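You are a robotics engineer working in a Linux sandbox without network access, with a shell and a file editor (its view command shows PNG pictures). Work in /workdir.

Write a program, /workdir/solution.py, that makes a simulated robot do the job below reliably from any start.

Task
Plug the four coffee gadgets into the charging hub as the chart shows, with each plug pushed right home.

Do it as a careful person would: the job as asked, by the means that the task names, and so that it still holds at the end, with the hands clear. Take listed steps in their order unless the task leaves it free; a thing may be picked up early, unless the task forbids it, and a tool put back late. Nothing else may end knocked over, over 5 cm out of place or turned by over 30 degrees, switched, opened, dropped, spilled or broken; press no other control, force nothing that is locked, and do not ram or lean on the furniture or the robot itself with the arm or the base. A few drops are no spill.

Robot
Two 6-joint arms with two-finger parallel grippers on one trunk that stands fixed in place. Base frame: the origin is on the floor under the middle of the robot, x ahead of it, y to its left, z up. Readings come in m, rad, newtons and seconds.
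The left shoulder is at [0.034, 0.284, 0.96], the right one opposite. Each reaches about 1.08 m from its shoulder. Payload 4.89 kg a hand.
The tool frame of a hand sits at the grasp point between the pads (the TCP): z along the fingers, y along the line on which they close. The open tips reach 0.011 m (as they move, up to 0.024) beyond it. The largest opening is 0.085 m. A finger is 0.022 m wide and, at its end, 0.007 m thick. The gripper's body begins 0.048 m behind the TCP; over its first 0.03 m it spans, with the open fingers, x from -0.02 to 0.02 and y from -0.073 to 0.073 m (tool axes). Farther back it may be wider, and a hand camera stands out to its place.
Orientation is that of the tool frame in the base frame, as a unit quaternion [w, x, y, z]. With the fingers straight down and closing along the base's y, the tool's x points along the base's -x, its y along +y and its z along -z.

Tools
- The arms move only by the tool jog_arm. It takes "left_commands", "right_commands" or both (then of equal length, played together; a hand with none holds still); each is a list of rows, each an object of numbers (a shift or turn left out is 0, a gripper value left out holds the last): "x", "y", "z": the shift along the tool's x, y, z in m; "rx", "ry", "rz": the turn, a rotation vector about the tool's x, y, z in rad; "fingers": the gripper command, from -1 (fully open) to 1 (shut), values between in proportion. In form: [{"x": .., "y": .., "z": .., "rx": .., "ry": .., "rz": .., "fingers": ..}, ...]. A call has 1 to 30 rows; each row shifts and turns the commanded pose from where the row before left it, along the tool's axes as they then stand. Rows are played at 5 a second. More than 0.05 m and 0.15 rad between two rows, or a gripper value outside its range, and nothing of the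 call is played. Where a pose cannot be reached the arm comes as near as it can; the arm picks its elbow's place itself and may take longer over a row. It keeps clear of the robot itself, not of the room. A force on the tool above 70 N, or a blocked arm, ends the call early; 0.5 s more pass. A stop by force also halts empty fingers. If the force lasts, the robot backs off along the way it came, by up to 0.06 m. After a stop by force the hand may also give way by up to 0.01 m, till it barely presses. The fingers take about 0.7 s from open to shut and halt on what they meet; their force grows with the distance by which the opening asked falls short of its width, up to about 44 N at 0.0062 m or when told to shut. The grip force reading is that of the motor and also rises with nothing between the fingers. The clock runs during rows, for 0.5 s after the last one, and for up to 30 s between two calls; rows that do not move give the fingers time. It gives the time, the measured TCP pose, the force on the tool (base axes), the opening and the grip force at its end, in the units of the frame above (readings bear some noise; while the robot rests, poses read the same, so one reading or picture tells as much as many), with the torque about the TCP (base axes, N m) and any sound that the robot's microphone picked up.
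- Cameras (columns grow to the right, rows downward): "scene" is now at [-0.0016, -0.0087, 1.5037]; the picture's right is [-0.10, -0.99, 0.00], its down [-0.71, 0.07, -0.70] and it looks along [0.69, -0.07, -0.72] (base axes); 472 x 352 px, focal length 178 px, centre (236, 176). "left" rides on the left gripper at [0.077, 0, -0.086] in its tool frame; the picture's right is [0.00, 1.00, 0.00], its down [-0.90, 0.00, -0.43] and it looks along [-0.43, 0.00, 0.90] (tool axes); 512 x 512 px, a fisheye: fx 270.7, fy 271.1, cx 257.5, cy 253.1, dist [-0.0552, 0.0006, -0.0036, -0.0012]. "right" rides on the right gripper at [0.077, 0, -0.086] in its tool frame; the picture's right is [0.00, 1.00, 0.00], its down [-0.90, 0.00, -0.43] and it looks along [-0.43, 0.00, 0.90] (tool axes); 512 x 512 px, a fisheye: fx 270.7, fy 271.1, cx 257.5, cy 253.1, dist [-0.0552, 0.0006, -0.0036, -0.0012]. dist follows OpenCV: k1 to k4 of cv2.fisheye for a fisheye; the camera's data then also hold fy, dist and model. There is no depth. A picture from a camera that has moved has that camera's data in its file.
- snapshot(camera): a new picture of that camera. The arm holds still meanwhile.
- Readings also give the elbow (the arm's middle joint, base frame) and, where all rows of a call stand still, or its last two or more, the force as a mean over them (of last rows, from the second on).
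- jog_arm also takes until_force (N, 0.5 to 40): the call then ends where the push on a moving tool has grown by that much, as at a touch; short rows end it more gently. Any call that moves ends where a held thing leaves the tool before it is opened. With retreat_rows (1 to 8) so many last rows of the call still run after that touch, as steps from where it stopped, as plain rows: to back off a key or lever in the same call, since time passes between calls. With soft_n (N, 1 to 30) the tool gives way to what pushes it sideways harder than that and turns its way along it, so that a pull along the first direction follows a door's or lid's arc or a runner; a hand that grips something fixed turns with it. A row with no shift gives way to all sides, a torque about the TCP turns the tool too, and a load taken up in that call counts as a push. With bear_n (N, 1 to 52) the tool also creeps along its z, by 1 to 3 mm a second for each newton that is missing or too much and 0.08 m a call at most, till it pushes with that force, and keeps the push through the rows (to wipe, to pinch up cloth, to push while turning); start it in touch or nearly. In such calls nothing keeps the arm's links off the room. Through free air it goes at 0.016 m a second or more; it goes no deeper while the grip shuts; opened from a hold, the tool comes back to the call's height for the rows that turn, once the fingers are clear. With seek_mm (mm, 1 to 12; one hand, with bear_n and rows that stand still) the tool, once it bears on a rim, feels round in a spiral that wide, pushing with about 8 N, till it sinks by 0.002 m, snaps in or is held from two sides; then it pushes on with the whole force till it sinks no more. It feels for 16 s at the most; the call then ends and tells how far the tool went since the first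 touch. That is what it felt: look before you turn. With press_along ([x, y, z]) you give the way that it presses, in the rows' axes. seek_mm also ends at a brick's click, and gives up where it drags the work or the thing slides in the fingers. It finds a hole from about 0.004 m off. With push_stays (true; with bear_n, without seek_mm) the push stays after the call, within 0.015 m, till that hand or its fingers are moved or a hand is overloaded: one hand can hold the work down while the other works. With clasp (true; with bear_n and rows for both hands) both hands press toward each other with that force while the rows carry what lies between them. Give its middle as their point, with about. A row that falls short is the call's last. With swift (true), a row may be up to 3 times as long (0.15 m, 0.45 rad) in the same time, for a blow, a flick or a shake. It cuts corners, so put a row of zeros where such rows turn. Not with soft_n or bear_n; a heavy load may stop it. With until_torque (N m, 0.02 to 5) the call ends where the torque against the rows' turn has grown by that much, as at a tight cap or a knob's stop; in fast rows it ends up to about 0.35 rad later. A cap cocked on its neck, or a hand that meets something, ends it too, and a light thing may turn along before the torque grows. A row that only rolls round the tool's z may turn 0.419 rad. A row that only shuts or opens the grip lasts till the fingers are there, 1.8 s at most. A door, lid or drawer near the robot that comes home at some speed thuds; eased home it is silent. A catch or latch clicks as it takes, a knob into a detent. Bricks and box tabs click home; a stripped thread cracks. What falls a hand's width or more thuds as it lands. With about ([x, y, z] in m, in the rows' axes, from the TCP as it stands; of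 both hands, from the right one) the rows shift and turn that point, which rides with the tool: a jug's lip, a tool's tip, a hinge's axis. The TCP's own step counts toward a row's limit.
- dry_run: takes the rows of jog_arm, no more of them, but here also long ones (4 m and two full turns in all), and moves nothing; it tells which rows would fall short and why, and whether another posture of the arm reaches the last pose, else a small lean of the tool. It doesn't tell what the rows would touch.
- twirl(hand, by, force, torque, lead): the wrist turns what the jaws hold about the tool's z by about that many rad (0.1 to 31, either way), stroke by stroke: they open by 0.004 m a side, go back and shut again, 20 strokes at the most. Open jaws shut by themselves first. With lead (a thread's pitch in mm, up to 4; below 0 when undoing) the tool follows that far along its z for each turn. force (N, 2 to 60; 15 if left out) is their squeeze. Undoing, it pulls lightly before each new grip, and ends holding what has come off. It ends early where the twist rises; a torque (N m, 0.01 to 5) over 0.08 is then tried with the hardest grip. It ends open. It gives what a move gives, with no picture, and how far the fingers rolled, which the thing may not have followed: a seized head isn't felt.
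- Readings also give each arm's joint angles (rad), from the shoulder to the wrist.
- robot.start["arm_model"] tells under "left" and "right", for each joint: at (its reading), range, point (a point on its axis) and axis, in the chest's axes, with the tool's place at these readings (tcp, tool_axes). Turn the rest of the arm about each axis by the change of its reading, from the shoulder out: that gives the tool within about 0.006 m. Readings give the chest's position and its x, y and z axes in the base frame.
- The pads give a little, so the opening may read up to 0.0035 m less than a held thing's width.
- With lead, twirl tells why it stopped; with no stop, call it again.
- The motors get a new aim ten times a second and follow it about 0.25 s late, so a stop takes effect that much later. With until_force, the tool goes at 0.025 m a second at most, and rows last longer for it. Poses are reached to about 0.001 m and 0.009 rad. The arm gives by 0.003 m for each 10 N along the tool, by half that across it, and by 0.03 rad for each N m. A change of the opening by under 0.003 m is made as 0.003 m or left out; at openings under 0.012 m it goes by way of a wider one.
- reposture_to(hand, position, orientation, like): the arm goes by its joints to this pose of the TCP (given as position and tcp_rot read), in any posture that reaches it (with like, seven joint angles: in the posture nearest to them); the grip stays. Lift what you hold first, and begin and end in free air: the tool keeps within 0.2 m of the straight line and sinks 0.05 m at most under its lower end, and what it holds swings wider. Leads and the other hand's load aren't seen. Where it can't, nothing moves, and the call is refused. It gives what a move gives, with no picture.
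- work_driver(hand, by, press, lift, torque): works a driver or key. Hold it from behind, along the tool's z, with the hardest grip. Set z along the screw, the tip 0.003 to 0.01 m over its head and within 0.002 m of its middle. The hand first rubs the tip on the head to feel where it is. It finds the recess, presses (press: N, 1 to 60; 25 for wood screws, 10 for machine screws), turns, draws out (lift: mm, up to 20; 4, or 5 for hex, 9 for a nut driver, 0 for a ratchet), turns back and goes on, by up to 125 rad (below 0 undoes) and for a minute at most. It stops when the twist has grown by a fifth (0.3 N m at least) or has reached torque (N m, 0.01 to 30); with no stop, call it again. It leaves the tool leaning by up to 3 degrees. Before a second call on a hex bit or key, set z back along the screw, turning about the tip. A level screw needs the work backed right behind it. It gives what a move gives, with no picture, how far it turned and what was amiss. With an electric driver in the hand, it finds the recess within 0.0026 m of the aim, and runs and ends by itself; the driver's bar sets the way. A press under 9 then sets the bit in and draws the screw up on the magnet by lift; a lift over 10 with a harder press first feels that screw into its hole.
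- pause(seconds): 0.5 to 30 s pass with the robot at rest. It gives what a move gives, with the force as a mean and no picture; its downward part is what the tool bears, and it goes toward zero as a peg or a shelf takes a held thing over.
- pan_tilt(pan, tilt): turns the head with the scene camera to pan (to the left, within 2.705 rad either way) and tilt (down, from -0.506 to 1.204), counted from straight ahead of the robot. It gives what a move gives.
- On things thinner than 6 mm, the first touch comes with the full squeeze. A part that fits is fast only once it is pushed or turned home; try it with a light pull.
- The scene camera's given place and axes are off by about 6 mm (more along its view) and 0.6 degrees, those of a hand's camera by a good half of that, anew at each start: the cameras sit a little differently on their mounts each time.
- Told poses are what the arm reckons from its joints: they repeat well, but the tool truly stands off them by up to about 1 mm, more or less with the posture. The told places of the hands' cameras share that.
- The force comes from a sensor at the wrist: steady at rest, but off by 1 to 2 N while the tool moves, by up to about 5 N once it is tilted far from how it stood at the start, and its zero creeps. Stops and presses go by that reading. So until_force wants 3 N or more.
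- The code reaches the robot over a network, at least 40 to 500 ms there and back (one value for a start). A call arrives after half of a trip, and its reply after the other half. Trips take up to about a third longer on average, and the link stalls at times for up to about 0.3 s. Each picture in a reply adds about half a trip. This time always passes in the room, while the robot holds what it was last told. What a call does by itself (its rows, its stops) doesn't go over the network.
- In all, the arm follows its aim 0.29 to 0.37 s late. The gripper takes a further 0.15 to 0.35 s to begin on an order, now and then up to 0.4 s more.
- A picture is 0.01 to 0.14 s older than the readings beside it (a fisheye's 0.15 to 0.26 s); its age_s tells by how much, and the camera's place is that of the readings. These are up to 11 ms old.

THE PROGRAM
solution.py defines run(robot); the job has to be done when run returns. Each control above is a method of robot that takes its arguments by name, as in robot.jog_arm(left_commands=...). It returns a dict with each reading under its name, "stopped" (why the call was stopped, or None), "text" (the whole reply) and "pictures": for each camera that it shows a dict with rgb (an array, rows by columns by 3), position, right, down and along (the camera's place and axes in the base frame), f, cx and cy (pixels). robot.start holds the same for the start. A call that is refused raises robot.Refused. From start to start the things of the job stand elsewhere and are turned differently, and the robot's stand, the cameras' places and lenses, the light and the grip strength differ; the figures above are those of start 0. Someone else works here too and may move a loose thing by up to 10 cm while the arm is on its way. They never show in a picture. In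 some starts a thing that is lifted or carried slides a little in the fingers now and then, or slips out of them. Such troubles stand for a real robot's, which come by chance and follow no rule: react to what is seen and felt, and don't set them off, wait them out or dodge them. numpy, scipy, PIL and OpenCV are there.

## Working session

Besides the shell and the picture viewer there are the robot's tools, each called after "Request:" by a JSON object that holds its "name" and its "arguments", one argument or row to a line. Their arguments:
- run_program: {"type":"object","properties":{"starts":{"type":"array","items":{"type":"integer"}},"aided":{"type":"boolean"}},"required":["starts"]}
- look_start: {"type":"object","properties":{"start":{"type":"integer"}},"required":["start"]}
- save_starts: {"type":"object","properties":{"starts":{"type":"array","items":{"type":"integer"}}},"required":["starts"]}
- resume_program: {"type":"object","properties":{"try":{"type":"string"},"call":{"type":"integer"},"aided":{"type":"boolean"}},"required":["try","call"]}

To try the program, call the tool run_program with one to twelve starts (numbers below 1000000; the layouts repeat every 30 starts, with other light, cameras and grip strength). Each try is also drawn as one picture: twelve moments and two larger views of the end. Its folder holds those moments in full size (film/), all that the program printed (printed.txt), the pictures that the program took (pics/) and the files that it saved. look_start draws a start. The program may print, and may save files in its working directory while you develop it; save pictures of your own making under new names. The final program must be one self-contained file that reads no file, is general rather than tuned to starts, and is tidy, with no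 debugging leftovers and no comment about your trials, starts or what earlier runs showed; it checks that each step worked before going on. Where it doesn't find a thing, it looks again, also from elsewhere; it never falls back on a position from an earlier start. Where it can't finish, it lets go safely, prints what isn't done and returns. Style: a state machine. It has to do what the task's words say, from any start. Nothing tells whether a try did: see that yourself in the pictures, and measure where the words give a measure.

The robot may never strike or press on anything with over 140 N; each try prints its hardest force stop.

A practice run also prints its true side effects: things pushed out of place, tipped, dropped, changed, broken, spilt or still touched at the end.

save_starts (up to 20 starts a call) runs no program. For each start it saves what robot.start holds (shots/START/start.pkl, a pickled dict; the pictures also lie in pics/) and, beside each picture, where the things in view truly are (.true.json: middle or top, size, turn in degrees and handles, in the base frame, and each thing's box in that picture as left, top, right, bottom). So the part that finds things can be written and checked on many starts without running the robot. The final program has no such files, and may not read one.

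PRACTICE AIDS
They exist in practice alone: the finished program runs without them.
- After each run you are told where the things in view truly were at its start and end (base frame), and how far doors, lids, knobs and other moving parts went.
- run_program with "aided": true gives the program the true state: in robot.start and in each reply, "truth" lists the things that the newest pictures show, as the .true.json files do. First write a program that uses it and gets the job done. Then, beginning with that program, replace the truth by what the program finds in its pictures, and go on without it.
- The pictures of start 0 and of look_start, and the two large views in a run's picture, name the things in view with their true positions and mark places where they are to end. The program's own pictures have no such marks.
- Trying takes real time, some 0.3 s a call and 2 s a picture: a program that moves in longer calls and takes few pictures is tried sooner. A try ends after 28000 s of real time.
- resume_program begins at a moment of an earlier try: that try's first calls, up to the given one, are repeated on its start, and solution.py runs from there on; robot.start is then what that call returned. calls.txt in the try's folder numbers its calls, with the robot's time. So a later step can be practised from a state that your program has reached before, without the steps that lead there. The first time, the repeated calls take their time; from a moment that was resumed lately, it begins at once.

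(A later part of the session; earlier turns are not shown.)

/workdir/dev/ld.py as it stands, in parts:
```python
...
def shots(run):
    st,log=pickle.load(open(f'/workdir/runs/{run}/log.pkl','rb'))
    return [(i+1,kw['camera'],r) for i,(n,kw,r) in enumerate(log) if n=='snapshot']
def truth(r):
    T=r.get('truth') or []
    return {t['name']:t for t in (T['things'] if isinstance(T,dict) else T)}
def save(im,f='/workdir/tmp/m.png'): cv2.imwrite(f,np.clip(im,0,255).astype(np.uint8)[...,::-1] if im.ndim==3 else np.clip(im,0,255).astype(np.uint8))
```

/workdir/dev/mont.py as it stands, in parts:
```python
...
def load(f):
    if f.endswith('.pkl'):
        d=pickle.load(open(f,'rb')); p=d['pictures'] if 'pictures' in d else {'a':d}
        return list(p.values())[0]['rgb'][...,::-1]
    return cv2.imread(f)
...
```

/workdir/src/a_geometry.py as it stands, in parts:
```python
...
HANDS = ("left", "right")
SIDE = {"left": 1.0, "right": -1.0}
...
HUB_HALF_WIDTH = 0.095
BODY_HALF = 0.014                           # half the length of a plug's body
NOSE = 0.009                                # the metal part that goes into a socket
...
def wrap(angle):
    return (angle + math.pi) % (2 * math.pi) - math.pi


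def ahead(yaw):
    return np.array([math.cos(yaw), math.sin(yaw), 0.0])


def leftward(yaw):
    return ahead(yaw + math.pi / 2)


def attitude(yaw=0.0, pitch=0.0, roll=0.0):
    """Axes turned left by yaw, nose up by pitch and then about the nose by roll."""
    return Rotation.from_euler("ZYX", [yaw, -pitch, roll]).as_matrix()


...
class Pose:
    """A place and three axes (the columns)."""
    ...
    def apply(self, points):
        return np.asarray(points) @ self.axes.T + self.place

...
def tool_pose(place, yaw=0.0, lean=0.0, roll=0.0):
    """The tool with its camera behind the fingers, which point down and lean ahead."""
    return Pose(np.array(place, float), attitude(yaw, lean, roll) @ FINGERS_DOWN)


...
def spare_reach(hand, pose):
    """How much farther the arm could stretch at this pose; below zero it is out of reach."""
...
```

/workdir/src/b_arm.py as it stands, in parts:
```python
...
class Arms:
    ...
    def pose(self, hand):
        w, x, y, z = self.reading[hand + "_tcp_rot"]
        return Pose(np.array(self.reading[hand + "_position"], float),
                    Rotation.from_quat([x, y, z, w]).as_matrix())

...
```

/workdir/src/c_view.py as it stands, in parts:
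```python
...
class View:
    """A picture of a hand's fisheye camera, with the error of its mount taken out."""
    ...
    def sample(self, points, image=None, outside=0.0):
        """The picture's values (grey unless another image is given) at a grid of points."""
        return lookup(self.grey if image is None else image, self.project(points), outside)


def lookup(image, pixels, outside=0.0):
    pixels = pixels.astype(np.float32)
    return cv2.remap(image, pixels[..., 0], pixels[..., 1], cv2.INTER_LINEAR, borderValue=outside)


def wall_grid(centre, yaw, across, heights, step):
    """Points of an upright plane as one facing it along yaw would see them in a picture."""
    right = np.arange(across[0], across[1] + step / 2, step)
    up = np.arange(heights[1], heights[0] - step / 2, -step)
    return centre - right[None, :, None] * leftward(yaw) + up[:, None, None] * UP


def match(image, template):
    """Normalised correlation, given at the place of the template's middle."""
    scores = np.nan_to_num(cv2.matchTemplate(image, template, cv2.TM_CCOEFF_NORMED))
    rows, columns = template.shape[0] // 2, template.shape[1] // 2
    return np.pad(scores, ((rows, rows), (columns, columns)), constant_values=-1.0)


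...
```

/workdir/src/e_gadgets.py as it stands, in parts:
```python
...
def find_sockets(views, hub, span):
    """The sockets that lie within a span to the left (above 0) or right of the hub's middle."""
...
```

```bash
cd /workdir && cat src/c_view.py src/d_hub.py src/e_gadgets.py
```

```text
# ---------------------------------------------------------------- pictures

class View:
    """A picture of a hand's fisheye camera, with the error of its mount taken out."""

    def __init__(self, picture, correction):
        self.rgb = np.asarray(picture["rgb"], np.float32)
        self.grey = self.rgb.mean(axis=2)
        u, _, vt = np.linalg.svd(np.array([picture[k] for k in ("right", "down", "along")]).T)
        self.told = Pose(np.array(picture["position"], float), u @ vt)
        self.focal = np.array([picture["f"], picture.get("fy", picture["f"])])
        self.centre = np.array([picture["cx"], picture["cy"]])
        self.lens = np.r_[np.array(picture["dist"], float)[::-1], 1.0]
        self.correct(correction)

    def correct(self, correction):
        self.pose = self.told @ Pose(correction[:3], Rotation.from_rotvec(correction[3:]).as_matrix())

    def project(self, points):
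        local = (np.asarray(points) - self.pose.place) @ self.pose.axes
        radius = np.hypot(local[..., 0], local[..., 1]) + 1e-12
        angle = np.minimum(np.arctan2(radius, local[..., 2]), 1.5)
        scale = angle * np.polyval(self.lens, angle * angle) / radius
        return local[..., :2] * scale[..., None] * self.focal + self.centre

    def rays(self, pixels):
        flat = (np.asarray(pixels, float) - self.centre) / self.focal
        radius = np.linalg.norm(flat, axis=-1, keepdims=True) + 1e-12
        angle = radius
        for _ in range(10):
            angle = np.minimum(radius / np.polyval(self.lens, angle * angle), 1.5)
        local = np.concatenate([np.sin(angle) * flat / radius, np.cos(angle)], axis=-1)
        return local @ self.pose.axes.T

    def sample(self, points, image=None, outside=0.0):
        """The picture's values (grey unless another image is given) at a grid of points."""
        return lookup(self.grey if image is None else image, self.project(points), outside)


def lookup(image, pixels, outside=0.0):
    pixels = pixels.astype(np.float32)
    return cv2.remap(image, pixels[..., 0], pixels[..., 1], cv2.INTER_LINEAR, borderValue=outside)


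def wall_grid(centre, yaw, across, heights, step):
    """Points of an upright plane as one facing it along yaw would see them in a picture."""
    right = np.arange(across[0], across[1] + step / 2, step)
    up = np.arange(heights[1], heights[0] - step / 2, -step)
    return centre - right[None, :, None] * leftward(yaw) + up[:, None, None] * UP


def match(image, template):
    """Normalised correlation, given at the place of the template's middle."""
    scores = np.nan_to_num(cv2.matchTemplate(image, template, cv2.TM_CCOEFF_NORMED))
    rows, columns = template.shape[0] // 2, template.shape[1] // 2
    return np.pad(scores, ((rows, rows), (columns, columns)), constant_values=-1.0)


def vertex(before, at, after):
    """Where the parabola through three neighbouring values peaks, from the middle one."""
    bend = before - 2 * at + after
    return np.clip(0.5 * (before - after) / np.minimum(bend, -1e-9), -0.5, 0.5)


def peak(scores, grid):
    """The best score and the point of the grid where it lies, between the grid's steps."""
    row, column = np.unravel_index(np.argmax(scores[1:-1, 1:-1]), np.subtract(scores.shape, 2))
    row, column = row + 1, column + 1
    point = (grid[row, column]
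             + vertex(*scores[row, column - 1:column + 2]) * (grid[0, 1] - grid[0, 0])
             + vertex(*scores[row - 1:row + 2, column]) * (grid[1, 0] - grid[0, 0]))
    return float(scores[row, column]), point


def correlation(first, second):
    first, second = first - first.mean(), second - second.mean()
    return float((first * second).sum() / (np.linalg.norm(first) * np.linalg.norm(second) + 1e-9))


def drawn(shade, half_width, half_height, step, blur):
    """A template: shade(right, up) over a small rectangle, blurred as a picture is."""
    columns, rows = round(half_width / step), round(half_height / step)
    right, up = np.meshgrid(np.arange(-4 * columns, 4 * columns + 1) * step / 4,
                            np.arange(4 * rows, -4 * rows - 1, -1) * step / 4)
    fine = cv2.GaussianBlur(shade(right, up).astype(np.float32), (0, 0), 4 * blur / step)
    return np.ascontiguousarray(fine[::4, ::4])


# ---------------------------------------------------------------- the hub

def port_shade(right, up):
    return 1.0 - ((np.abs(right) < 0.0066) & (np.abs(up) < 0.0028))


def hub_shade(right, up):
    from_port = right - (np.clip(np.floor(right / PORT_PITCH), -2, 1) + 0.5) * PORT_PITCH
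    digit = (np.abs(from_port) < 0.004) & (np.abs(up - 0.0185) < 0.007)
    face = (np.abs(right) < HUB_HALF_WIDTH) & (up > -0.015)
    return np.where(face, port_shade(from_port, up) - 0.5 * digit, 0.4)


def port_pose(hub, index):
    """A port of the hub, counted from 0 at the left; its first axis points into it."""
    return hub.shifted(hub.axes[:, 1] * (1.5 - index) * PORT_PITCH)


def find_hub(view):
    """The middle of the hub's row of ports, roughly, or None."""
    template = drawn(hub_shade, 0.102, 0.024, 0.0015, 0.0012)
    best = (0.55, None)
    for distance in np.arange(0.74, 1.0, 0.008):
        grid = wall_grid(np.array([distance, 0.0, 0.0]), 0.0, (-0.42, 0.42), (0.66, 0.92), 0.0015)
        best = max(best, peak(match(view.sample(grid), template), grid), key=lambda found: found[0])
    return None if best[1] is None else Pose(best[1], np.eye(3))


def find_port(view, port, margin):
    """The point of the hub's face where the view shows this port, or None."""
    grid = wall_grid(port.place, port.heading, (-margin - 0.009, margin + 0.009),
                     (-margin - 0.006, margin + 0.006), 0.0003)
    score, point = peak(match(view.sample(grid), drawn(port_shade, 0.0084, 0.0054, 0.0003, 0.0006)), grid)
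    return point if score > 0.8 else None


def find_ports(view, hub):
    """The pixel of each port that the view shows, by its index."""
    grid = wall_grid(hub.place, hub.heading, (-0.135, 0.135), (-0.06, 0.06), 0.001)
    score, middle = peak(match(view.sample(grid), drawn(hub_shade, 0.102, 0.024, 0.001, 0.001)), grid)
    if score < 0.4:
        return {}
    points = {index: find_port(view, port_pose(Pose(middle, hub.axes), index), 0.006) for index in range(4)}
    return {index: view.project(point) for index, point in points.items() if point is not None}


def calibrate(sightings, hub):
    """Fits the camera's error on its mount, and the hub, to (view, port pixels) pairs."""
    def hub_of(values):
        return Pose(hub.place + values[6:9], attitude(hub.heading + values[9]))

    def errors(values):
        parts = [values[:3] / 0.003, values[3:6] / 0.006, values[6:9] / 0.05]
        for view, pixels in sightings:
            view.correct(values[:6])
            parts += [(view.project(port_pose(hub_of(values), index).place) - pixel) / 0.2
                      for index, pixel in pixels.items()]
        return np.concatenate(parts)

    fit = least_squares(errors, np.zeros(10), x_scale=0.003)
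    fit = least_squares(errors, fit.x, x_scale=0.003, loss="soft_l1", f_scale=2.0)
    return fit.x[:6], hub_of(fit.x), 0.2 * float(np.median(np.abs(fit.fun[9:])))


# ---------------------------------------------------------------- the gadgets

def socket_scores(image, step):
    """How much each place looks like a dark hole in a bare face, with or without a bright rim."""
    def shade(hole, rim):
        return lambda right, up: np.select([np.hypot(right, up) < 0.0031, np.hypot(right, up) < 0.0043],
                                           [hole, rim])

    return np.max([match(image, drawn(shade(hole, rim), 0.007, 0.0065, step, 0.0006))
                   for hole, rim in ((-1.0, 0.3), (-0.7, 0.7), (-0.35, 1.0))], axis=0)


def find_socket(view, socket, margin):
    """The point of the gadget's face where the view shows this socket, or None."""
    grid = wall_grid(socket.place, socket.heading, (-margin - 0.007, margin + 0.007),
                     (-margin - 0.0065, margin + 0.0065), 0.00025)
    score, point = peak(socket_scores(view.sample(grid), 0.00025), grid)
    return point if score > 0.65 else None


def meeting_point(views, points):
    """The point nearest to the lines from each view's camera through its point."""
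    across = [np.eye(3) - np.outer(ray, ray)
              for ray in (unit(point - view.pose.place) for view, point in zip(views, points))]
    return np.linalg.solve(sum(across), sum(a @ view.pose.place for a, view in zip(across, views)))


def face_heading(views, place, guess):
    """The turn of an upright face at which its lettering looks the same in two views."""
    yaws = guess + np.arange(-0.4, 0.41, 0.02)
    scores = []
    for yaw in yaws:
        grid = wall_grid(place, yaw, (-0.04, 0.04), (-0.005, 0.0165), 0.0005)
        scores.append(correlation(*(view.sample(grid) for view in views)))
    best = 1 + int(np.argmax(scores[1:-1]))
    return yaws[best] + 0.02 * vertex(*scores[best - 1:best + 2]), scores[best]


def refine_socket(views, place, yaw):
    """The socket's pose from the two views nearest to it, or None."""
    views = sorted(views, key=lambda view: np.linalg.norm(view.pose.place - place))[:2]
    for margin in (0.004, 0.002):
        points = [find_socket(view, Pose(place, attitude(yaw)), margin) for view in views]
        if any(point is None for point in points):
            return None
        place = meeting_point(views, points)
        yaw, likeness = face_heading(views, place, yaw)
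    return Pose(place, attitude(yaw)) if likeness > 0.55 else None


def find_sockets(views, hub, span):
    """The sockets that lie within a span to the left (above 0) or right of the hub's middle."""
    step = 0.0006
    found = []
    for depth in np.arange(-0.06, 0.02, 0.002):
        grid = wall_grid(hub.place + depth * hub.axes[:, 0], hub.heading,
                         (-max(span), -min(span)), (-0.0165, 0.0085), step)
        scores = np.sort([socket_scores(view.sample(grid), step) for view in views], axis=0)[-2:].mean(axis=0)
        tops = (scores > 0.55) & (scores == cv2.dilate(scores, np.ones((15, 41), np.uint8)))
        found += zip(scores[tops], grid[tops])
    sockets = []
    for _, place in sorted(found, key=lambda candidate: -candidate[0])[:30]:
        if all(abs((place - socket.place) @ hub.axes[:, 1]) > 0.07 for socket in sockets):
            socket = refine_socket(views, place, hub.heading)
            if socket is not None:
                sockets.append(socket)
    return sockets
```

```bash
cd /workdir && cat dev/hook.py dev/collect.py dev/ld.py dev/mont.py
```

```text
# ---- development hook
import pickle as _pickle, time as _time
class _Rec:
    def __init__(s, robot):
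        s._r = robot; s.start = robot.start; s.Refused = robot.Refused; s.n = 0; s.log = []; s.truth = {}; s.pics = 0
        s._t(robot.start)
    def _t(s, r):
        T = r.get('truth') or []
        for t in (T['things'] if isinstance(T, dict) else T): s.truth[t['name']] = t
    def __getattr__(s, name):
        f = getattr(s._r, name)
        def call(**kw):
            r = f(**kw); s.n += 1; s._t(r); s.pics += name == 'snapshot'
            s.log.append((name, kw, {k: v for k, v in r.items() if k != 'text'}))
            return r
        return call
    def save(s):
        _pickle.dump((dict(s.start), s.log), open('log.pkl', 'wb'))

def run(robot):
    t0 = _time.time()
    robot = _Rec(robot); arms = Arms(robot); out = {}
    np.set_printoptions(suppress=True, precision=2, linewidth=160)
    park = lambda h: arms.move(h, tool_pose([0.55, 0.42 * SIDE[h], 1.02], 0, 0.3))
    try:
        park('right')
        for h in HANDS:
            sg = SIDE[h]
            arms.move(h, tool_pose([0.62, 0.04 * sg, 0.98], 0, 0.5))
            hub = find_hub(arms.look(h)); S = []
            for yaw, lean, roll, spot in ((-0.5, 0.3, 0, (0, 0, 0.14)), (0, 0.5, 0.4, (0, 0, 0.13)), (0.5, 0.4, 0, (0, 0, 0.14)), (0, 0.5, -0.4, (0, 0, 0.13)),
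                                   (0, 0.9, 0, (0.03, 0, 0.13)), (0, 0.8, 0, (0.01, 0, 0.065)), (0, 0.2, 0, (-0.015, 0, 0.11))):
                arms.move(h, aimed_at(hub.place, spot, yaw, lean, roll)); v = arms.look(h); S.append((v, find_ports(v, hub)))
            c, hub, e = calibrate(S, hub); arms.correction[h] = c; out[h] = (c, hub.place, hub.heading)
            print(h, [len(s[1]) for s in S], c * 1e3, hub.place * 1e3, round(hub.heading, 4), round(e, 2))
            def sweep():
                V = []
                for d in (0.13, 0.22, 0.31, 0.40):
                    arms.move(h, aimed_at(hub.place + sg * d * hub.axes[:, 1], (0.02, 0, 0.11), hub.heading, 0.8), opening=0.05); V.append(arms.look(h))
                So = find_sockets(V, hub, (0.12 * sg, 0.47 * sg))
                for s in So: print('  socket', (s.place - hub.place) * 1e3, round(math.degrees(s.heading), 1))
                return So
            for s in sorted(sweep(), key=lambda s: -abs(s.place[1] - hub.place[1])):
                p = s.place.copy(); p[2] = hub.place[2] + 0.002; u = hub.axes[:, 0]
                start = aimed_at(p - 0.015 * u, (-0.011, 0, 0.021), hub.heading, 0.5)
                arms.move(h, start.shifted([-0.02, 0, 0.05]), start); f0 = arms.force(h)
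                st = arms.feel(h, u * ((hub.place - p) @ u + 0.015 + 0.012), 20, 0.002)
                print('  push', st, (arms.pose(h).apply((-0.011, 0, 0.021)) - hub.place) * 1e3, arms.force(h) - f0, arms.heard)
                arms.move(h, arms.aim[h].shifted(-0.02 * u), start.shifted([-0.02, 0, 0.05]))
            sweep()
            if h == 'left':
                arms.move(h, tool_pose([0.75, hub.place[1], 1.0], 0, 0.9))
                arms.move(h, tool_pose([0.88, hub.place[1], 1.0], 0, 1.25)); arms.look(h)
                arms.move(h, tool_pose([0.75, hub.place[1], 1.0], 0, 0.9))
            arms.move(h, tool_pose([0.775, hub.place[1] + 0.2 * sg, 0.965], 0, 0.0), opening=0.085); arms.look(h)
            park(h)
    finally:
        robot.save(); _pickle.dump(out, open('cal.pkl', 'wb')); print('real', _time.time() - t0, robot.n, robot.pics)
import sys,pickle,time,glob
for _f in sorted(glob.glob('/workdir/src/[a-y]_*.py')): exec(compile(open(_f).read(),_f,'exec'))
np.set_printoptions(suppress=True,precision=2,linewidth=170)
def lv(f,c=np.zeros(6)): return View(list(pickle.load(open(f,'rb'))['pictures'].values())[0],c)
def shots(run):
    st,log=pickle.load(open(f'/workdir/runs/{run}/log.pkl','rb'))
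    return [(i+1,kw['camera'],r) for i,(n,kw,r) in enumerate(log) if n=='snapshot']
def truth(r):
    T=r.get('truth') or []
    return {t['name']:t for t in (T['things'] if isinstance(T,dict) else T)}
def save(im,f='/workdir/tmp/m.png'): cv2.imwrite(f,np.clip(im,0,255).astype(np.uint8)[...,::-1] if im.ndim==3 else np.clip(im,0,255).astype(np.uint8))
import sys,pickle,numpy as np,cv2
def load(f):
    if f.endswith('.pkl'):
        d=pickle.load(open(f,'rb')); p=d['pictures'] if 'pictures' in d else {'a':d}
        return list(p.values())[0]['rgb'][...,::-1]
    return cv2.imread(f)
# usage: mont.py out cols scale x0,y0,x1,y1 files...
out,cols,sc,box=sys.argv[1],int(sys.argv[2]),float(sys.argv[3]),[int(v) for v in sys.argv[4].split(',')]
ims=[]
for f in sys.argv[5:]:
    im=load(f)[box[1]:box[3],box[0]:box[2]]
    im=cv2.resize(im,None,fx=sc,fy=sc,interpolation=cv2.INTER_CUBIC).copy()
    cv2.putText(im,f.split('/')[-1][:-4],(5,18),0,0.5,(0,255,255),1)
    ims.append(im)
while len(ims)%cols: ims.append(np.zeros_like(ims[0]))
cv2.imwrite(out,np.vstack([np.hstack(ims[i:i+cols]) for i in range(0,len(ims),cols)]))
```

```bash
cd /workdir && cat tmp/t9.py && ls runs/012_start8 runs/012_start8/pics | head -60 && cat > tmp/t10.py <<'E'
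exec(open('/workdir/dev/ld.py').read())
ims=[]
for run in ('012_start8','012_start19'):
    S=shots(run)
    ims.append(np.hstack([S[i][2]['pictures'][S[i][1]]['rgb'] for i in (16,17,34)]))
save(np.vstack(ims))
print({k:v for k,v in truth(S[17][2]).items()})
E
python3 tmp/t10.py
```

```text
exec(open('dev/ld.py').read())
rows=[]
for s in (19,23,11,8):
    run=f'012_start{s}'; S=shots(run); cal=pickle.load(open(f'runs/{run}/cal.pkl','rb'))
    for h,k0 in (('left',1),('right',19)):
        hub=Pose(cal[h][1],attitude(cal[h][2]))
        sg=[(v,find_ports(v,hub)) for v in [View(S[k][2]['pictures'][h],cal[h][0]) for k in range(k0,k0+7)]]
        f0=sg[0][0].focal.copy(); c0=sg[0][0].centre.copy()
        for free in (0,1):
            def err(x):
                H=Pose(hub.place+x[6:9],attitude(x[9])); o=[]
                for v,px in sg:
                    v.correct(x[:6]); v.focal=f0*(1+x[10]*free); o+=[v.project(port_pose(H,i).place)-p for i,p in px.items()]
                return np.concatenate(o)
            r=least_squares(err,np.zeros(11),x_scale=0.003); print(s,h,r.x*1e3,round(np.sqrt(np.mean(r.fun**2)),3))
    v=View(S[16][2]['pictures']['left'],cal['left'][0])
    if s==19: print(truth(S[16][2]).get('charging chart'))
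    a=v.sample(wall_grid(np.array([1.15,cal['left'][1][1],0.74]),0,(-0.33,0.33),(0,0.33),0.001),v.rgb)
    rows.append(a)
save(np.vstack([np.hstack(rows[:2]),np.hstack(rows[2:])]))
runs/012_start8:
cal.pkl
calls.txt
film
film.png
log.pkl
pics
printed.txt
solution.py

runs/012_start8/pics:
000_left.json
000_left.png
000_right.json
000_right.png
000_scene.json
000_scene.png
003_left.json
003_left.png
006_left.json
006_left.png
008_left.json
008_left.png
011_left.json
011_left.png
013_left.json
013_left.png
016_left.json
016_left.png
018_left.json
018_left.png
020_left.json
020_left.png
023_left.json
023_left.png
025_left.json
025_left.png
027_left.json
027_left.png
030_left.json
030_left.png
040_left.json
040_left.png
043_left.json
043_left.png
045_left.json
045_left.png
047_left.json
047_left.png
051_left.json
051_left.png
055_left.json
055_left.png
059_right.json
059_right.png
061_right.json
061_right.png
064_right.json
064_right.png
066_right.json
{'white lead': {'name': 'white lead', 'centre': [0.63, 0.009, 0.742], 'corners': [[0.638, 0.096, 0.742], [0.554, -0.031, 0.741], [0.687, -0.077, 0.746], [0.73, -0.01, 0.747]], 'top_z': 0.747}, 'flat white plug': {'name': 'flat white plug', 'centre': [0.748, -0.022, 0.746], 'size': [0.017, 0.011, 0.046], 'yaw': -123.0, 'tilt': 88, 'foot_top_z': [0.74, 0.752]}, 'round white plug': {'name': 'round white plug', 'centre': [0.705, -0.088, 0.746], 'size': [0.012, 0.012, 0.046], 'yaw': -121.0, 'tilt': 90, 'foot_top_z': [0.74, 0.752]}, 'blue lead': {'name': 'blue lead', 'centre': [0.598, 0.309, 0.739], 'corners': [[0.682, 0.366, 0.745], [0.54, 0.367, 0.733], [0.567, 0.226, 0.74], [0.697, 0.288, 0.746]], 'top_z': 0.746}, 'flat blue plug': {'name': 'flat blue plug', 'centre': [0.703, 0.37, 0.745], 'size': [0.017, 0.011, 0.046], 'yaw': -79.0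, 'tilt': 90, 'foot_top_z': [0.74, 0.751]}, 'round blue plug': {'name': 'round blue plug', 'centre': [0.718, 0.292, 0.746], 'size': [0.012, 0.012, 0.046], 'yaw': -79.0, 'tilt': 90, 'foot_top_z': [0.739, 0.752]}, 'red lead': {'name': 'red lead', 'centre': [0.626, -0.263, 0.742], 'corners': [[0.612, -0.178, 0.742], [0.559, -0.319, 0.741], [0.699, -0.335, 0.746], [0.729, -0.261, 0.745]], 'top_z': 0.746}, 'flat red plug': {'name': 'flat red plug', 'centre': [0.748, -0.268, 0.745], 'size': [0.017, 0.011, 0.046], 'yaw': -112.0, 'tilt': 90, 'foot_top_z': [0.74, 0.751]}, 'round red plug': {'name': 'round red plug', 'centre': [0.719, -0.343, 0.746], 'size': [0.012, 0.012, 0.046], 'yaw': -112.0, 'tilt': 90, 'foot_top_z': [0.74, 0.752]}, 'green lead': {'name': 'green lead', 'centre': [0.658, 0.029, 0.743], 'corners': [[0.724, 0.101, 0.745], [0.586, 0.084, 0.745], [0.657, -0.057, 0.742], [0.765, 0.027, 0.746]], 'top_z': 0.746}, 'flat green plug': {'name': 'flat green plug', 'centre': [0.744, 0.109, 0.745], 'size': [0.017, 0.011, 0.046], 'yaw': -70.0, 'tilt': 90, 'foot_top_z': [0.74, 0.751]}, 'round green plug': {'name': 'round green plug', 'centre': [0.784, 0.036, 0.746], 'size': [0.012, 0.012, 0.046], 'yaw': -66.0, 'tilt': 90, 'foot_top_z': [0.74, 0.752]}, 'coffee scale': {'name': 'coffee scale', 'centre': [0.912, 0.193, 0.788], 'size': [0.13, 0.115, 0.036], 'yaw': -79.0, 'tilt': 0, 'foot_top_z': [0.77, 0.807]}, 'milk frother': {'name': 'milk frother', 'centre': [0.9, 0.35, 0.884], 'size': [0.095, 0.115, 0.23], 'yaw': -90.0, 'tilt': 2, 'foot_top_z': [0.767, 1.001]}, 'bean grinder': {'name': 'bean grinder', 'centre': [0.885, -0.349, 0.86], 'size': [0.095, 0.115, 0.182], 'yaw': -89.0, 'tilt': 2, 'foot_top_z': [0.767, 0.953]}}
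```

View /workdir/tmp/m.png

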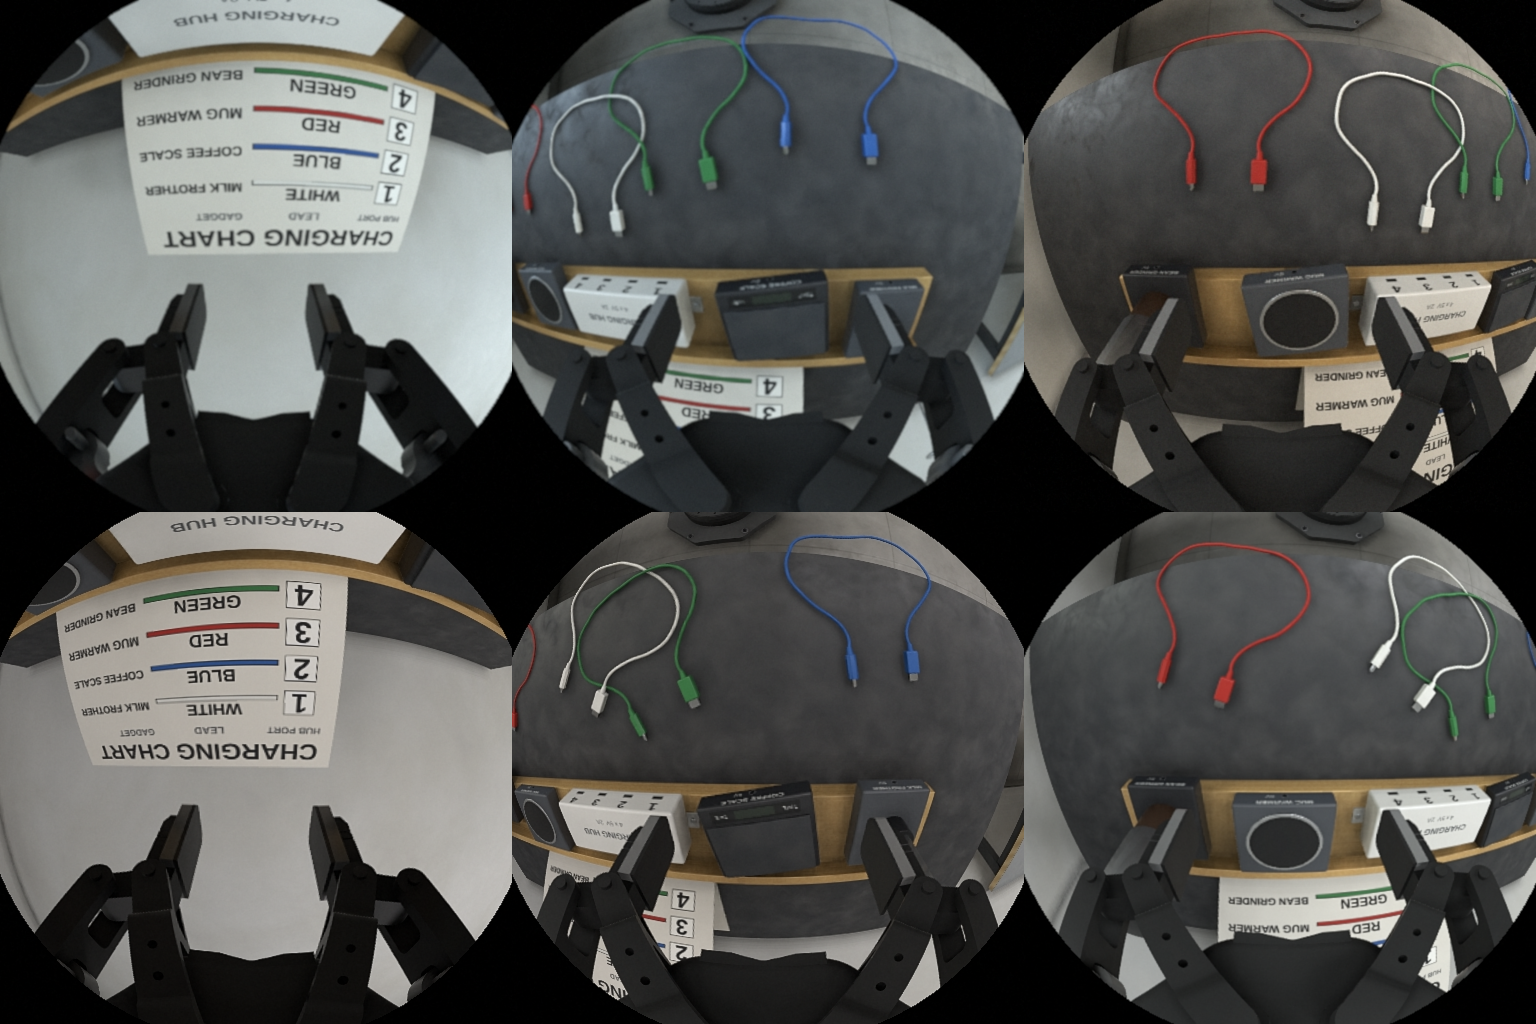

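```bash
cd /workdir && cat > tmp/t10.py <<'E'
exec(open('/workdir/dev/ld.py').read())
import json
for s in range(0,30,3):
    T=json.load(open(glob.glob(f'shots/{s}/pics/*scene.true.json')[0]))
    T=T['things'] if isinstance(T,dict) else T
    print([(t['centre'],t['size'],t['yaw'],t['tilt']) for t in T if 'chart' in t['name']])
rows=[];labs=[]
for s in (19,23,11,8):
    run=f'012_start{s}'; S=shots(run); cal=pickle.load(open(f'runs/{run}/cal.pkl','rb'))
    v=View(S[16][2]['pictures']['left'],cal['left'][0])
    lean=0.5
    up=np.array([math.sin(lean),0,math.cos(lean)])
    a=np.arange(-0.33,0.33,0.001); b=np.arange(0.2,-0.2,-0.001)
    grid=np.array([1.15,cal['left'][1][1],0.87])-a[None,:,None]*leftward(0)+b[:,None,None]*up
    rows.append(v.sample(grid,v.rgb))
    L=[]
    for h,k0 in (('left',12),('right',30)):
        hub=Pose(cal[h][1],attitude(cal[h][2])); V=[View(S[k][2]['pictures'][h],cal[h][0]) for k in range(k0,k0+4)]
        for so in find_sockets(V,hub,(0.12*SIDE[h],0.47*SIDE[h])):
            w=min(V,key=lambda w:np.linalg.norm(w.pose.place-so.place))
            L.append(w.sample(wall_grid(so.place,so.heading,(-0.066,0.066),(-0.012,0.028),0.0004),w.rgb)[:100,:330])
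    labs.append(np.hstack(L))
save(np.vstack([np.hstack(rows[:2]),np.hstack(rows[2:])]+labs))
E
python3 tmp/t10.py
```

```text
[]
[]
[]
[]
[]
[]
[]
[]
[]
[]
```

View /workdir/tmp/m.png

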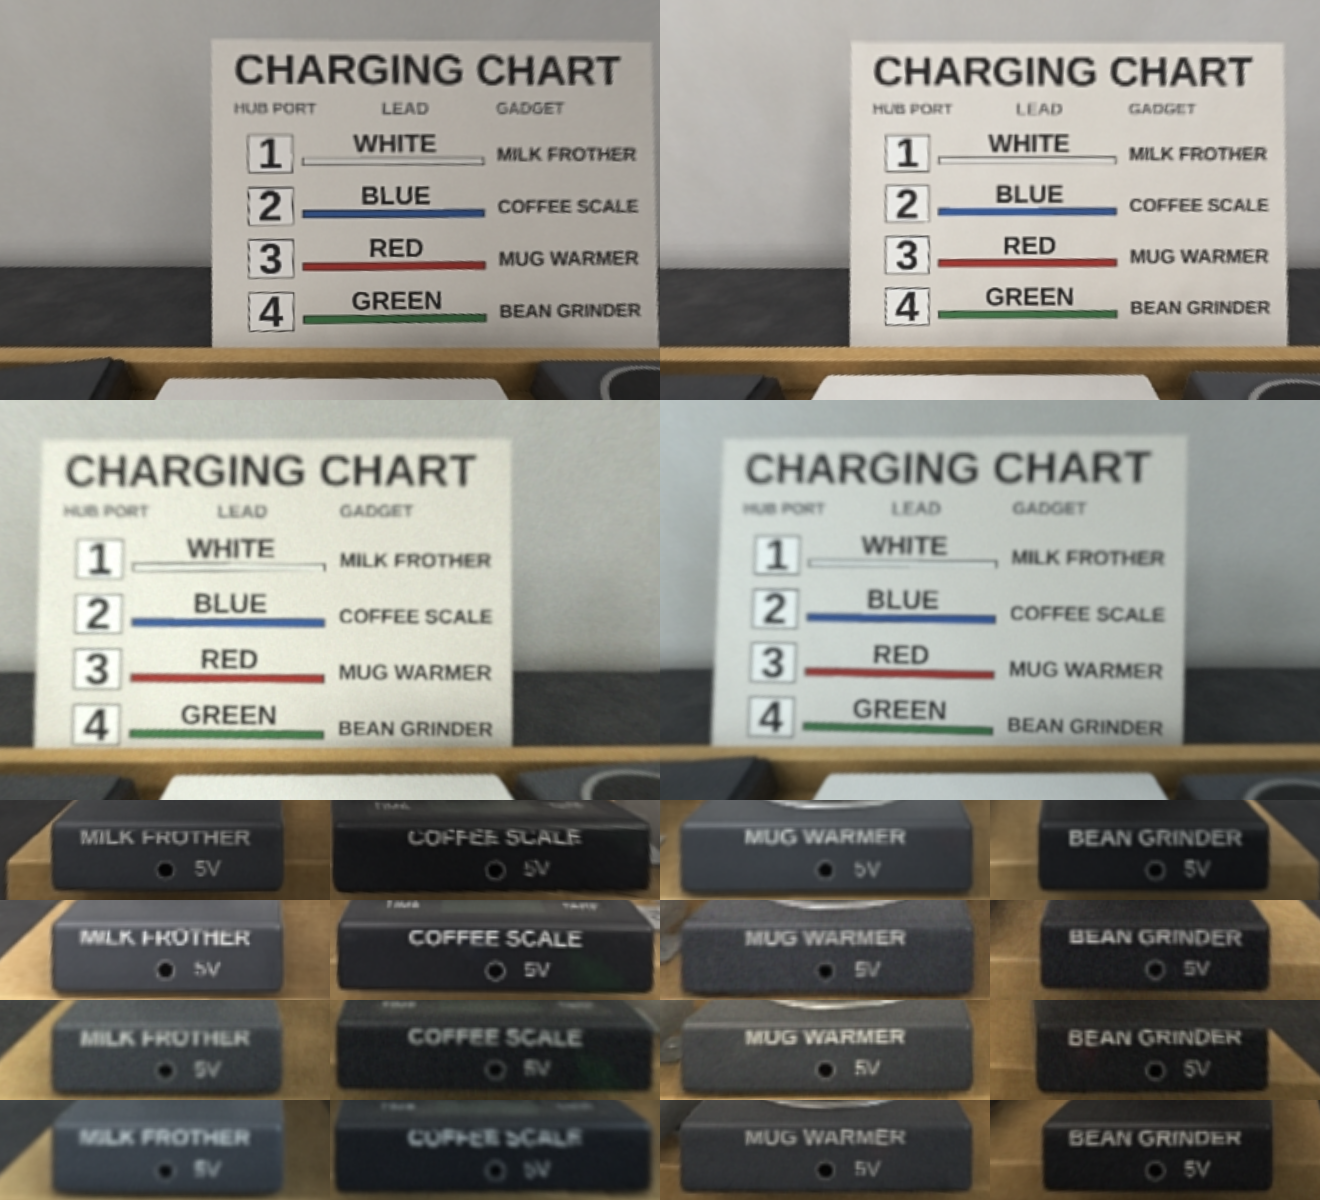

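```bash
cd /workdir && cat > src/f_chart.py <<'E'


# ---------------------------------------------------------------- the chart

def tints(rgb):
    """How far each of red, green and blue outweighs the other two, from -1 to 1."""
    total = rgb.max(axis=-1) + 12.0
    return {colour: (rgb[..., k] - np.delete(rgb, k, axis=-1).max(axis=-1)) / total
            for k, colour in enumerate(("red", "green", "blue"))}


def label_of(views, socket):
    """The name over a gadget's socket, as the two nearest views show it."""
    grid = wall_grid(socket.place, socket.heading, (-0.037, 0.037), (0.0085, 0.0175), 0.0005)
    views = sorted(views, key=lambda view: np.linalg.norm(view.pose.place - socket.place))[:2]
    return views[0].sample(grid) + views[1].sample(grid)


def find_stripe(tint):
    """The left and right end of the longest level stripe in a picture of 1 mm steps, or None."""
    count, parts, boxes, _ = cv2.connectedComponentsWithStats((tint > 0.13).astype(np.uint8))
    stripes = [k for k in range(1, count) if 120 < boxes[k, 2] < 260 and boxes[k, 3] < 28]
    if not stripes:
        return None
    rows, columns = np.nonzero(parts == max(stripes, key=lambda k: tint[parts == k].sum()))
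    ends = np.array([columns.min(), columns.max()])
    return np.c_[ends, np.polyval(np.polyfit(columns, rows, 1), ends)]


def name_likeness(ink, stripe, label):
    """How well a gadget's label matches the name that is written right of a stripe."""
    along = stripe[1] - stripe[0]
    right, down = np.meshgrid(np.arange(-0.03, 1.0, 0.005), np.arange(-0.15, 0.06, 0.005))
    name = lookup(ink, stripe[1] + right[..., None] * along + down[..., None] * [-along[1], along[0]])
    return max(float(match(name, cv2.resize(label, (width, 21))).max()) for width in range(151, 181, 2))


def read_chart(view, hub, labels):
    """The lead's colour and the index of the gadget's label for each port in turn, or None."""
    axes = attitude(hub.heading, -CHART_LEAN)
    right, up = np.meshgrid(np.arange(-0.45, 0.45, 0.001), np.arange(0.25, -0.25, -0.001))
    grid = Pose(hub.place + hub.axes @ CHART_PLACE, axes).apply(np.dstack([0 * up, -right, up]))
    rgb = view.sample(grid, view.rgb)
    grey = rgb.mean(axis=2)
    paper = np.median(rgb[grey > np.percentile(grey, 70)], axis=0)
    stripes = {colour: find_stripe(tint) for colour, tint in tints(rgb * paper.mean() / paper).items()}
    if any(stripe is None for stripe in stripes.values()):
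        return None
    coloured = sorted(stripes, key=lambda colour: stripes[colour][:, 1].mean())
    ends = np.array([stripes[colour].ravel() for colour in coloured])
    best = (0.45, None)
    for white_row in range(4):
        line, misfit = np.polyfit(np.delete(np.arange(4), white_row), ends, 1, full=True)[:2]
        if misfit[1::2].max() > 30:
            continue
        likeness = np.array([[name_likeness(-grey, (row * line[0] + line[1]).reshape(2, 2), label)
                              for label in labels] for row in range(4)])
        rows, gadgets = linear_sum_assignment(likeness, maximize=True)
        colours = coloured[:white_row] + ["white"] + coloured[white_row:]
        best = max(best, (likeness[rows, gadgets].min(), list(zip(colours, gadgets))), key=lambda b: b[0])
    return best[1]
E
python3 - <<'E'
import re
s=open('/workdir/src/a_geometry.py').read()
s=s.replace("BODY_HALF = 0.014 ","CHART_PLACE = np.array([0.285, 0.0, 0.085])  # roughly, from the hub's ports\nCHART_LEAN = 0.5\nBODY_HALF = 0.014 ")
open('/workdir/src/a_geometry.py','w').write(s)
E
cat > tmp/t10.py <<'E'
exec(open('/workdir/dev/ld.py').read())
_l=linear_sum_assignment
def linear_sum_assignment(m,maximize): print(m); return _l(m,maximize=True)
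for s in (19,23,11,8):
    run=f'012_start{s}'; S=shots(run); cal=pickle.load(open(f'runs/{run}/cal.pkl','rb'))
    v=View(S[16][2]['pictures']['left'],cal['left'][0])
    L=[]
    for h,k0 in (('left',12),('right',30)):
        hub=Pose(cal[h][1],attitude(cal[h][2])); V=[View(S[k][2]['pictures'][h],cal[h][0]) for k in range(k0,k0+4)]
        for so in sorted(find_sockets(V,hub,(0.12*SIDE[h],0.47*SIDE[h])),key=lambda s:-s.place[1]): L.append(label_of(V,so))
    t=time.time(); print(s,read_chart(v,hub,L),time.time()-t)
E
python3 tmp/t10.py
```

```text
[[0.88 0.49 0.71 0.55]
 [0.46 0.89 0.54 0.53]
 [0.58 0.5  0.89 0.6 ]
 [0.53 0.49 0.65 0.91]]
[[0.46 0.89 0.54 0.53]
 [0.58 0.5  0.89 0.6 ]
 [0.53 0.49 0.65 0.91]
 [0.09 0.14 0.15 0.12]]
19 [('white', np.int64(0)), ('blue', np.int64(1)), ('red', np.int64(2)), ('green', np.int64(3))] 0.48363184928894043
[[0.9  0.49 0.69 0.56]
 [0.53 0.86 0.55 0.58]
 [0.63 0.51 0.84 0.64]
 [0.55 0.49 0.64 0.85]]
[[0.53 0.86 0.55 0.58]
 [0.63 0.51 0.84 0.64]
 [0.55 0.49 0.64 0.85]
 [0.12 0.21 0.16 0.26]]
23 [('white', np.int64(0)), ('blue', np.int64(1)), ('red', np.int64(2)), ('green', np.int64(3))] 0.4940664768218994
[[0.91 0.54 0.69 0.6 ]
 [0.52 0.9  0.54 0.54]
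 [0.62 0.51 0.79 0.59]
 [0.49 0.44 0.55 0.82]]
[[0.52 0.9  0.54 0.54]
 [0.62 0.51 0.79 0.59]
 [0.49 0.44 0.55 0.82]
 [0.38 0.37 0.44 0.41]]
11 [('white', np.int64(0)), ('blue', np.int64(1)), ('red', np.int64(2)), ('green', np.int64(3))] 0.47373127937316895
[[0.91 0.57 0.63 0.59]
 [0.55 0.85 0.51 0.53]
 [0.68 0.53 0.65 0.59]
 [0.54 0.46 0.51 0.82]]
[[0.55 0.85 0.51 0.53]
 [0.68 0.53 0.65 0.59]
 [0.54 0.46 0.51 0.82]
 [0.58 0.47 0.51 0.46]]
8 [('white', np.int64(0)), ('blue', np.int64(1)), ('red', np.int64(2)), ('green', np.int64(3))] 0.48657655715942383
```

```bash
cd /workdir && sed -i 's/np.arange(-0.03, 1.0, 0.005), np.arange(-0.15, 0.06, 0.005)/np.arange(-0.08, 1.05, 0.005), np.arange(-0.15, 0.06, 0.005)/; s/(width, 21))).max()) for width in range(151, 181, 2))/(width, 21))).max()) for width in range(150, 204, 2))/' src/f_chart.py && python3 tmp/t10.py
```

```text
[[0.88 0.49 0.71 0.55]
 [0.47 0.87 0.57 0.53]
 [0.58 0.5  0.88 0.61]
 [0.53 0.49 0.65 0.9 ]]
[[0.47 0.87 0.57 0.53]
 [0.58 0.5  0.88 0.61]
 [0.53 0.49 0.65 0.9 ]
 [0.1  0.16 0.19 0.14]]
19 [('white', np.int64(0)), ('blue', np.int64(1)), ('red', np.int64(2)), ('green', np.int64(3))] 0.7558166980743408
[[0.92 0.5  0.71 0.57]
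 [0.53 0.87 0.62 0.57]
 [0.63 0.51 0.88 0.64]
 [0.55 0.49 0.67 0.86]]
[[0.53 0.87 0.62 0.57]
 [0.63 0.51 0.88 0.64]
 [0.55 0.49 0.67 0.86]
 [0.12 0.23 0.16 0.27]]
23 [('white', np.int64(0)), ('blue', np.int64(1)), ('red', np.int64(2)), ('green', np.int64(3))] 0.7804994583129883
[[0.9  0.54 0.74 0.61]
 [0.52 0.91 0.56 0.54]
 [0.62 0.51 0.86 0.59]
 [0.49 0.44 0.59 0.82]]
[[0.52 0.91 0.56 0.54]
 [0.62 0.51 0.86 0.59]
 [0.49 0.44 0.59 0.82]
 [0.39 0.37 0.45 0.42]]
11 [('white', np.int64(0)), ('blue', np.int64(1)), ('red', np.int64(2)), ('green', np.int64(3))] 0.7608530521392822
[[0.92 0.57 0.73 0.61]
 [0.56 0.86 0.55 0.53]
 [0.67 0.53 0.87 0.59]
 [0.55 0.48 0.58 0.81]]
[[0.56 0.86 0.55 0.53]
 [0.67 0.53 0.87 0.59]
 [0.55 0.48 0.58 0.81]
 [0.61 0.49 0.54 0.48]]
8 [('white', np.int64(0)), ('blue', np.int64(1)), ('red', np.int64(2)), ('green', np.int64(3))] 0.7447879314422607
```

```bash
cd /workdir && sed -i 's/best = (0.45, None)/best = (0.6, None)/' src/f_chart.py && python3 dev/mont.py tmp/m.png 8 2.5 218,300,298,420 runs/009_start0/g[0-7].pkl runs/010_start0/g[0-7].pkl
```

```text
(no output)
```

View /workdir/tmp/m.png

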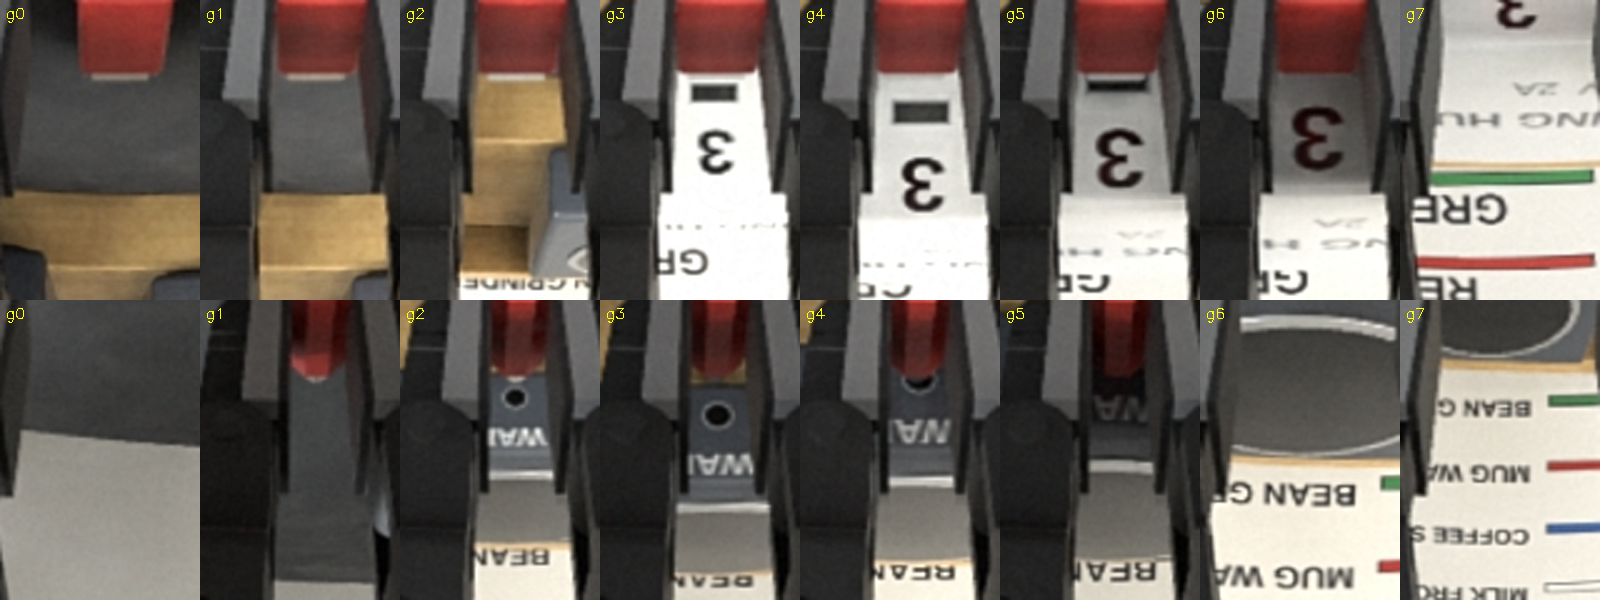

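```bash
cd /workdir && python3 dev/mont.py tmp/m.png 6 3.2 218,235,298,345 runs/009_start0/g[0-5].pkl runs/010_start0/g[0-5].pkl
```

```text
(no output)
```

View /workdir/tmp/m.png

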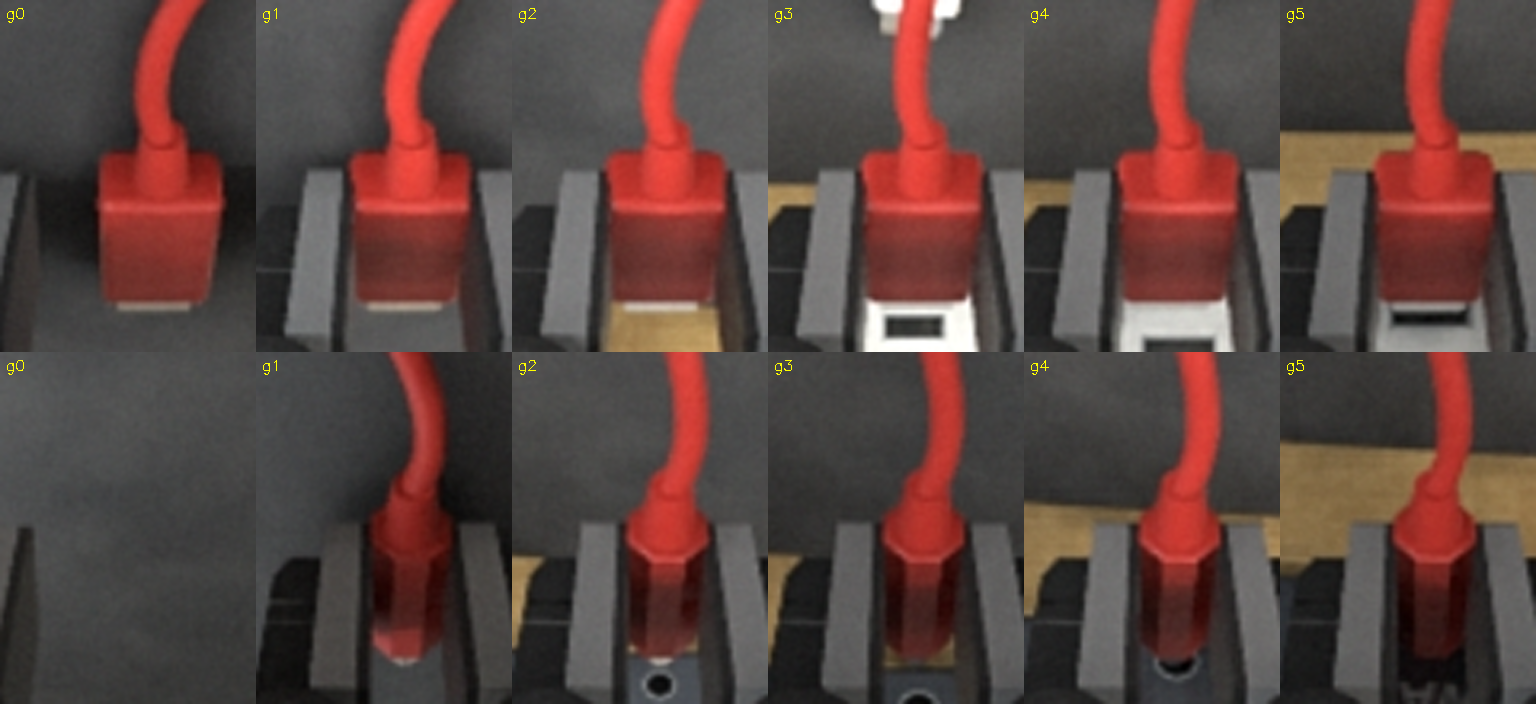

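```bash
cd /workdir && cat > tmp/t11.py <<'E'
exec(open('/workdir/dev/ld.py').read())
import json
R={}
for s in range(30):
    T={}
    for f in glob.glob(f'shots/{s}/pics/*.true.json'):
        t=json.load(open(f)); t=t['things'] if isinstance(t,dict) else t
        T.update({k['name']:k for k in t})
    hy=(T['coffee scale']['centre'][1]+T['mug warmer']['centre'][1])/2
    for i,(c,g) in enumerate((('white','milk frother'),('blue','coffee scale'),('red','mug warmer'),('green','bean grinder'))):
        for k in ('flat','round'):
            p=T.get(f'{k} {c} plug')
            if not p: continue
            yaw=math.radians(p['yaw']+90)
            G=tool_pose(np.array(p['centre'])-0.0094*ahead(yaw)+[0,0,.021],yaw,.35)
            ty=hy+(1.5-i)*.044 if k=='flat' else T[g]['centre'][1]
            S=tool_pose([0.842,ty,0.806],0,.35)
            R.setdefault((c,k),[]).append([p['centre'][0],p['centre'][1]-hy,wrap(yaw)]+[spare_reach(h,G) for h in HANDS]+[spare_reach(h,S) for h in HANDS])
np.set_printoptions(precision=3)
for k,v in R.items(): v=np.array(v); print(k,len(v),'\n min',v.min(0),'\n max',v.max(0))
for h in ['left']:
  for y in (0.3,0.1,-0.1,-0.2,-0.3):
    print(y,[[round(spare_reach(h,tool_pose([x,y,.767],a,.35)),2) for a in (-2.4,-1.6,-.8,0,.8,1.6,2.4)] for x in (.65,.78)])
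E
python3 tmp/t11.py
```

```text
Traceback (most recent call last):
  File "/workdir/tmp/t11.py", line 9, in <module>
    hy=(T['coffee scale']['centre'][1]+T['mug warmer']['centre'][1])/2
        ~^^^^^^^^^^^^^^^^
KeyError: 'coffee scale'
```

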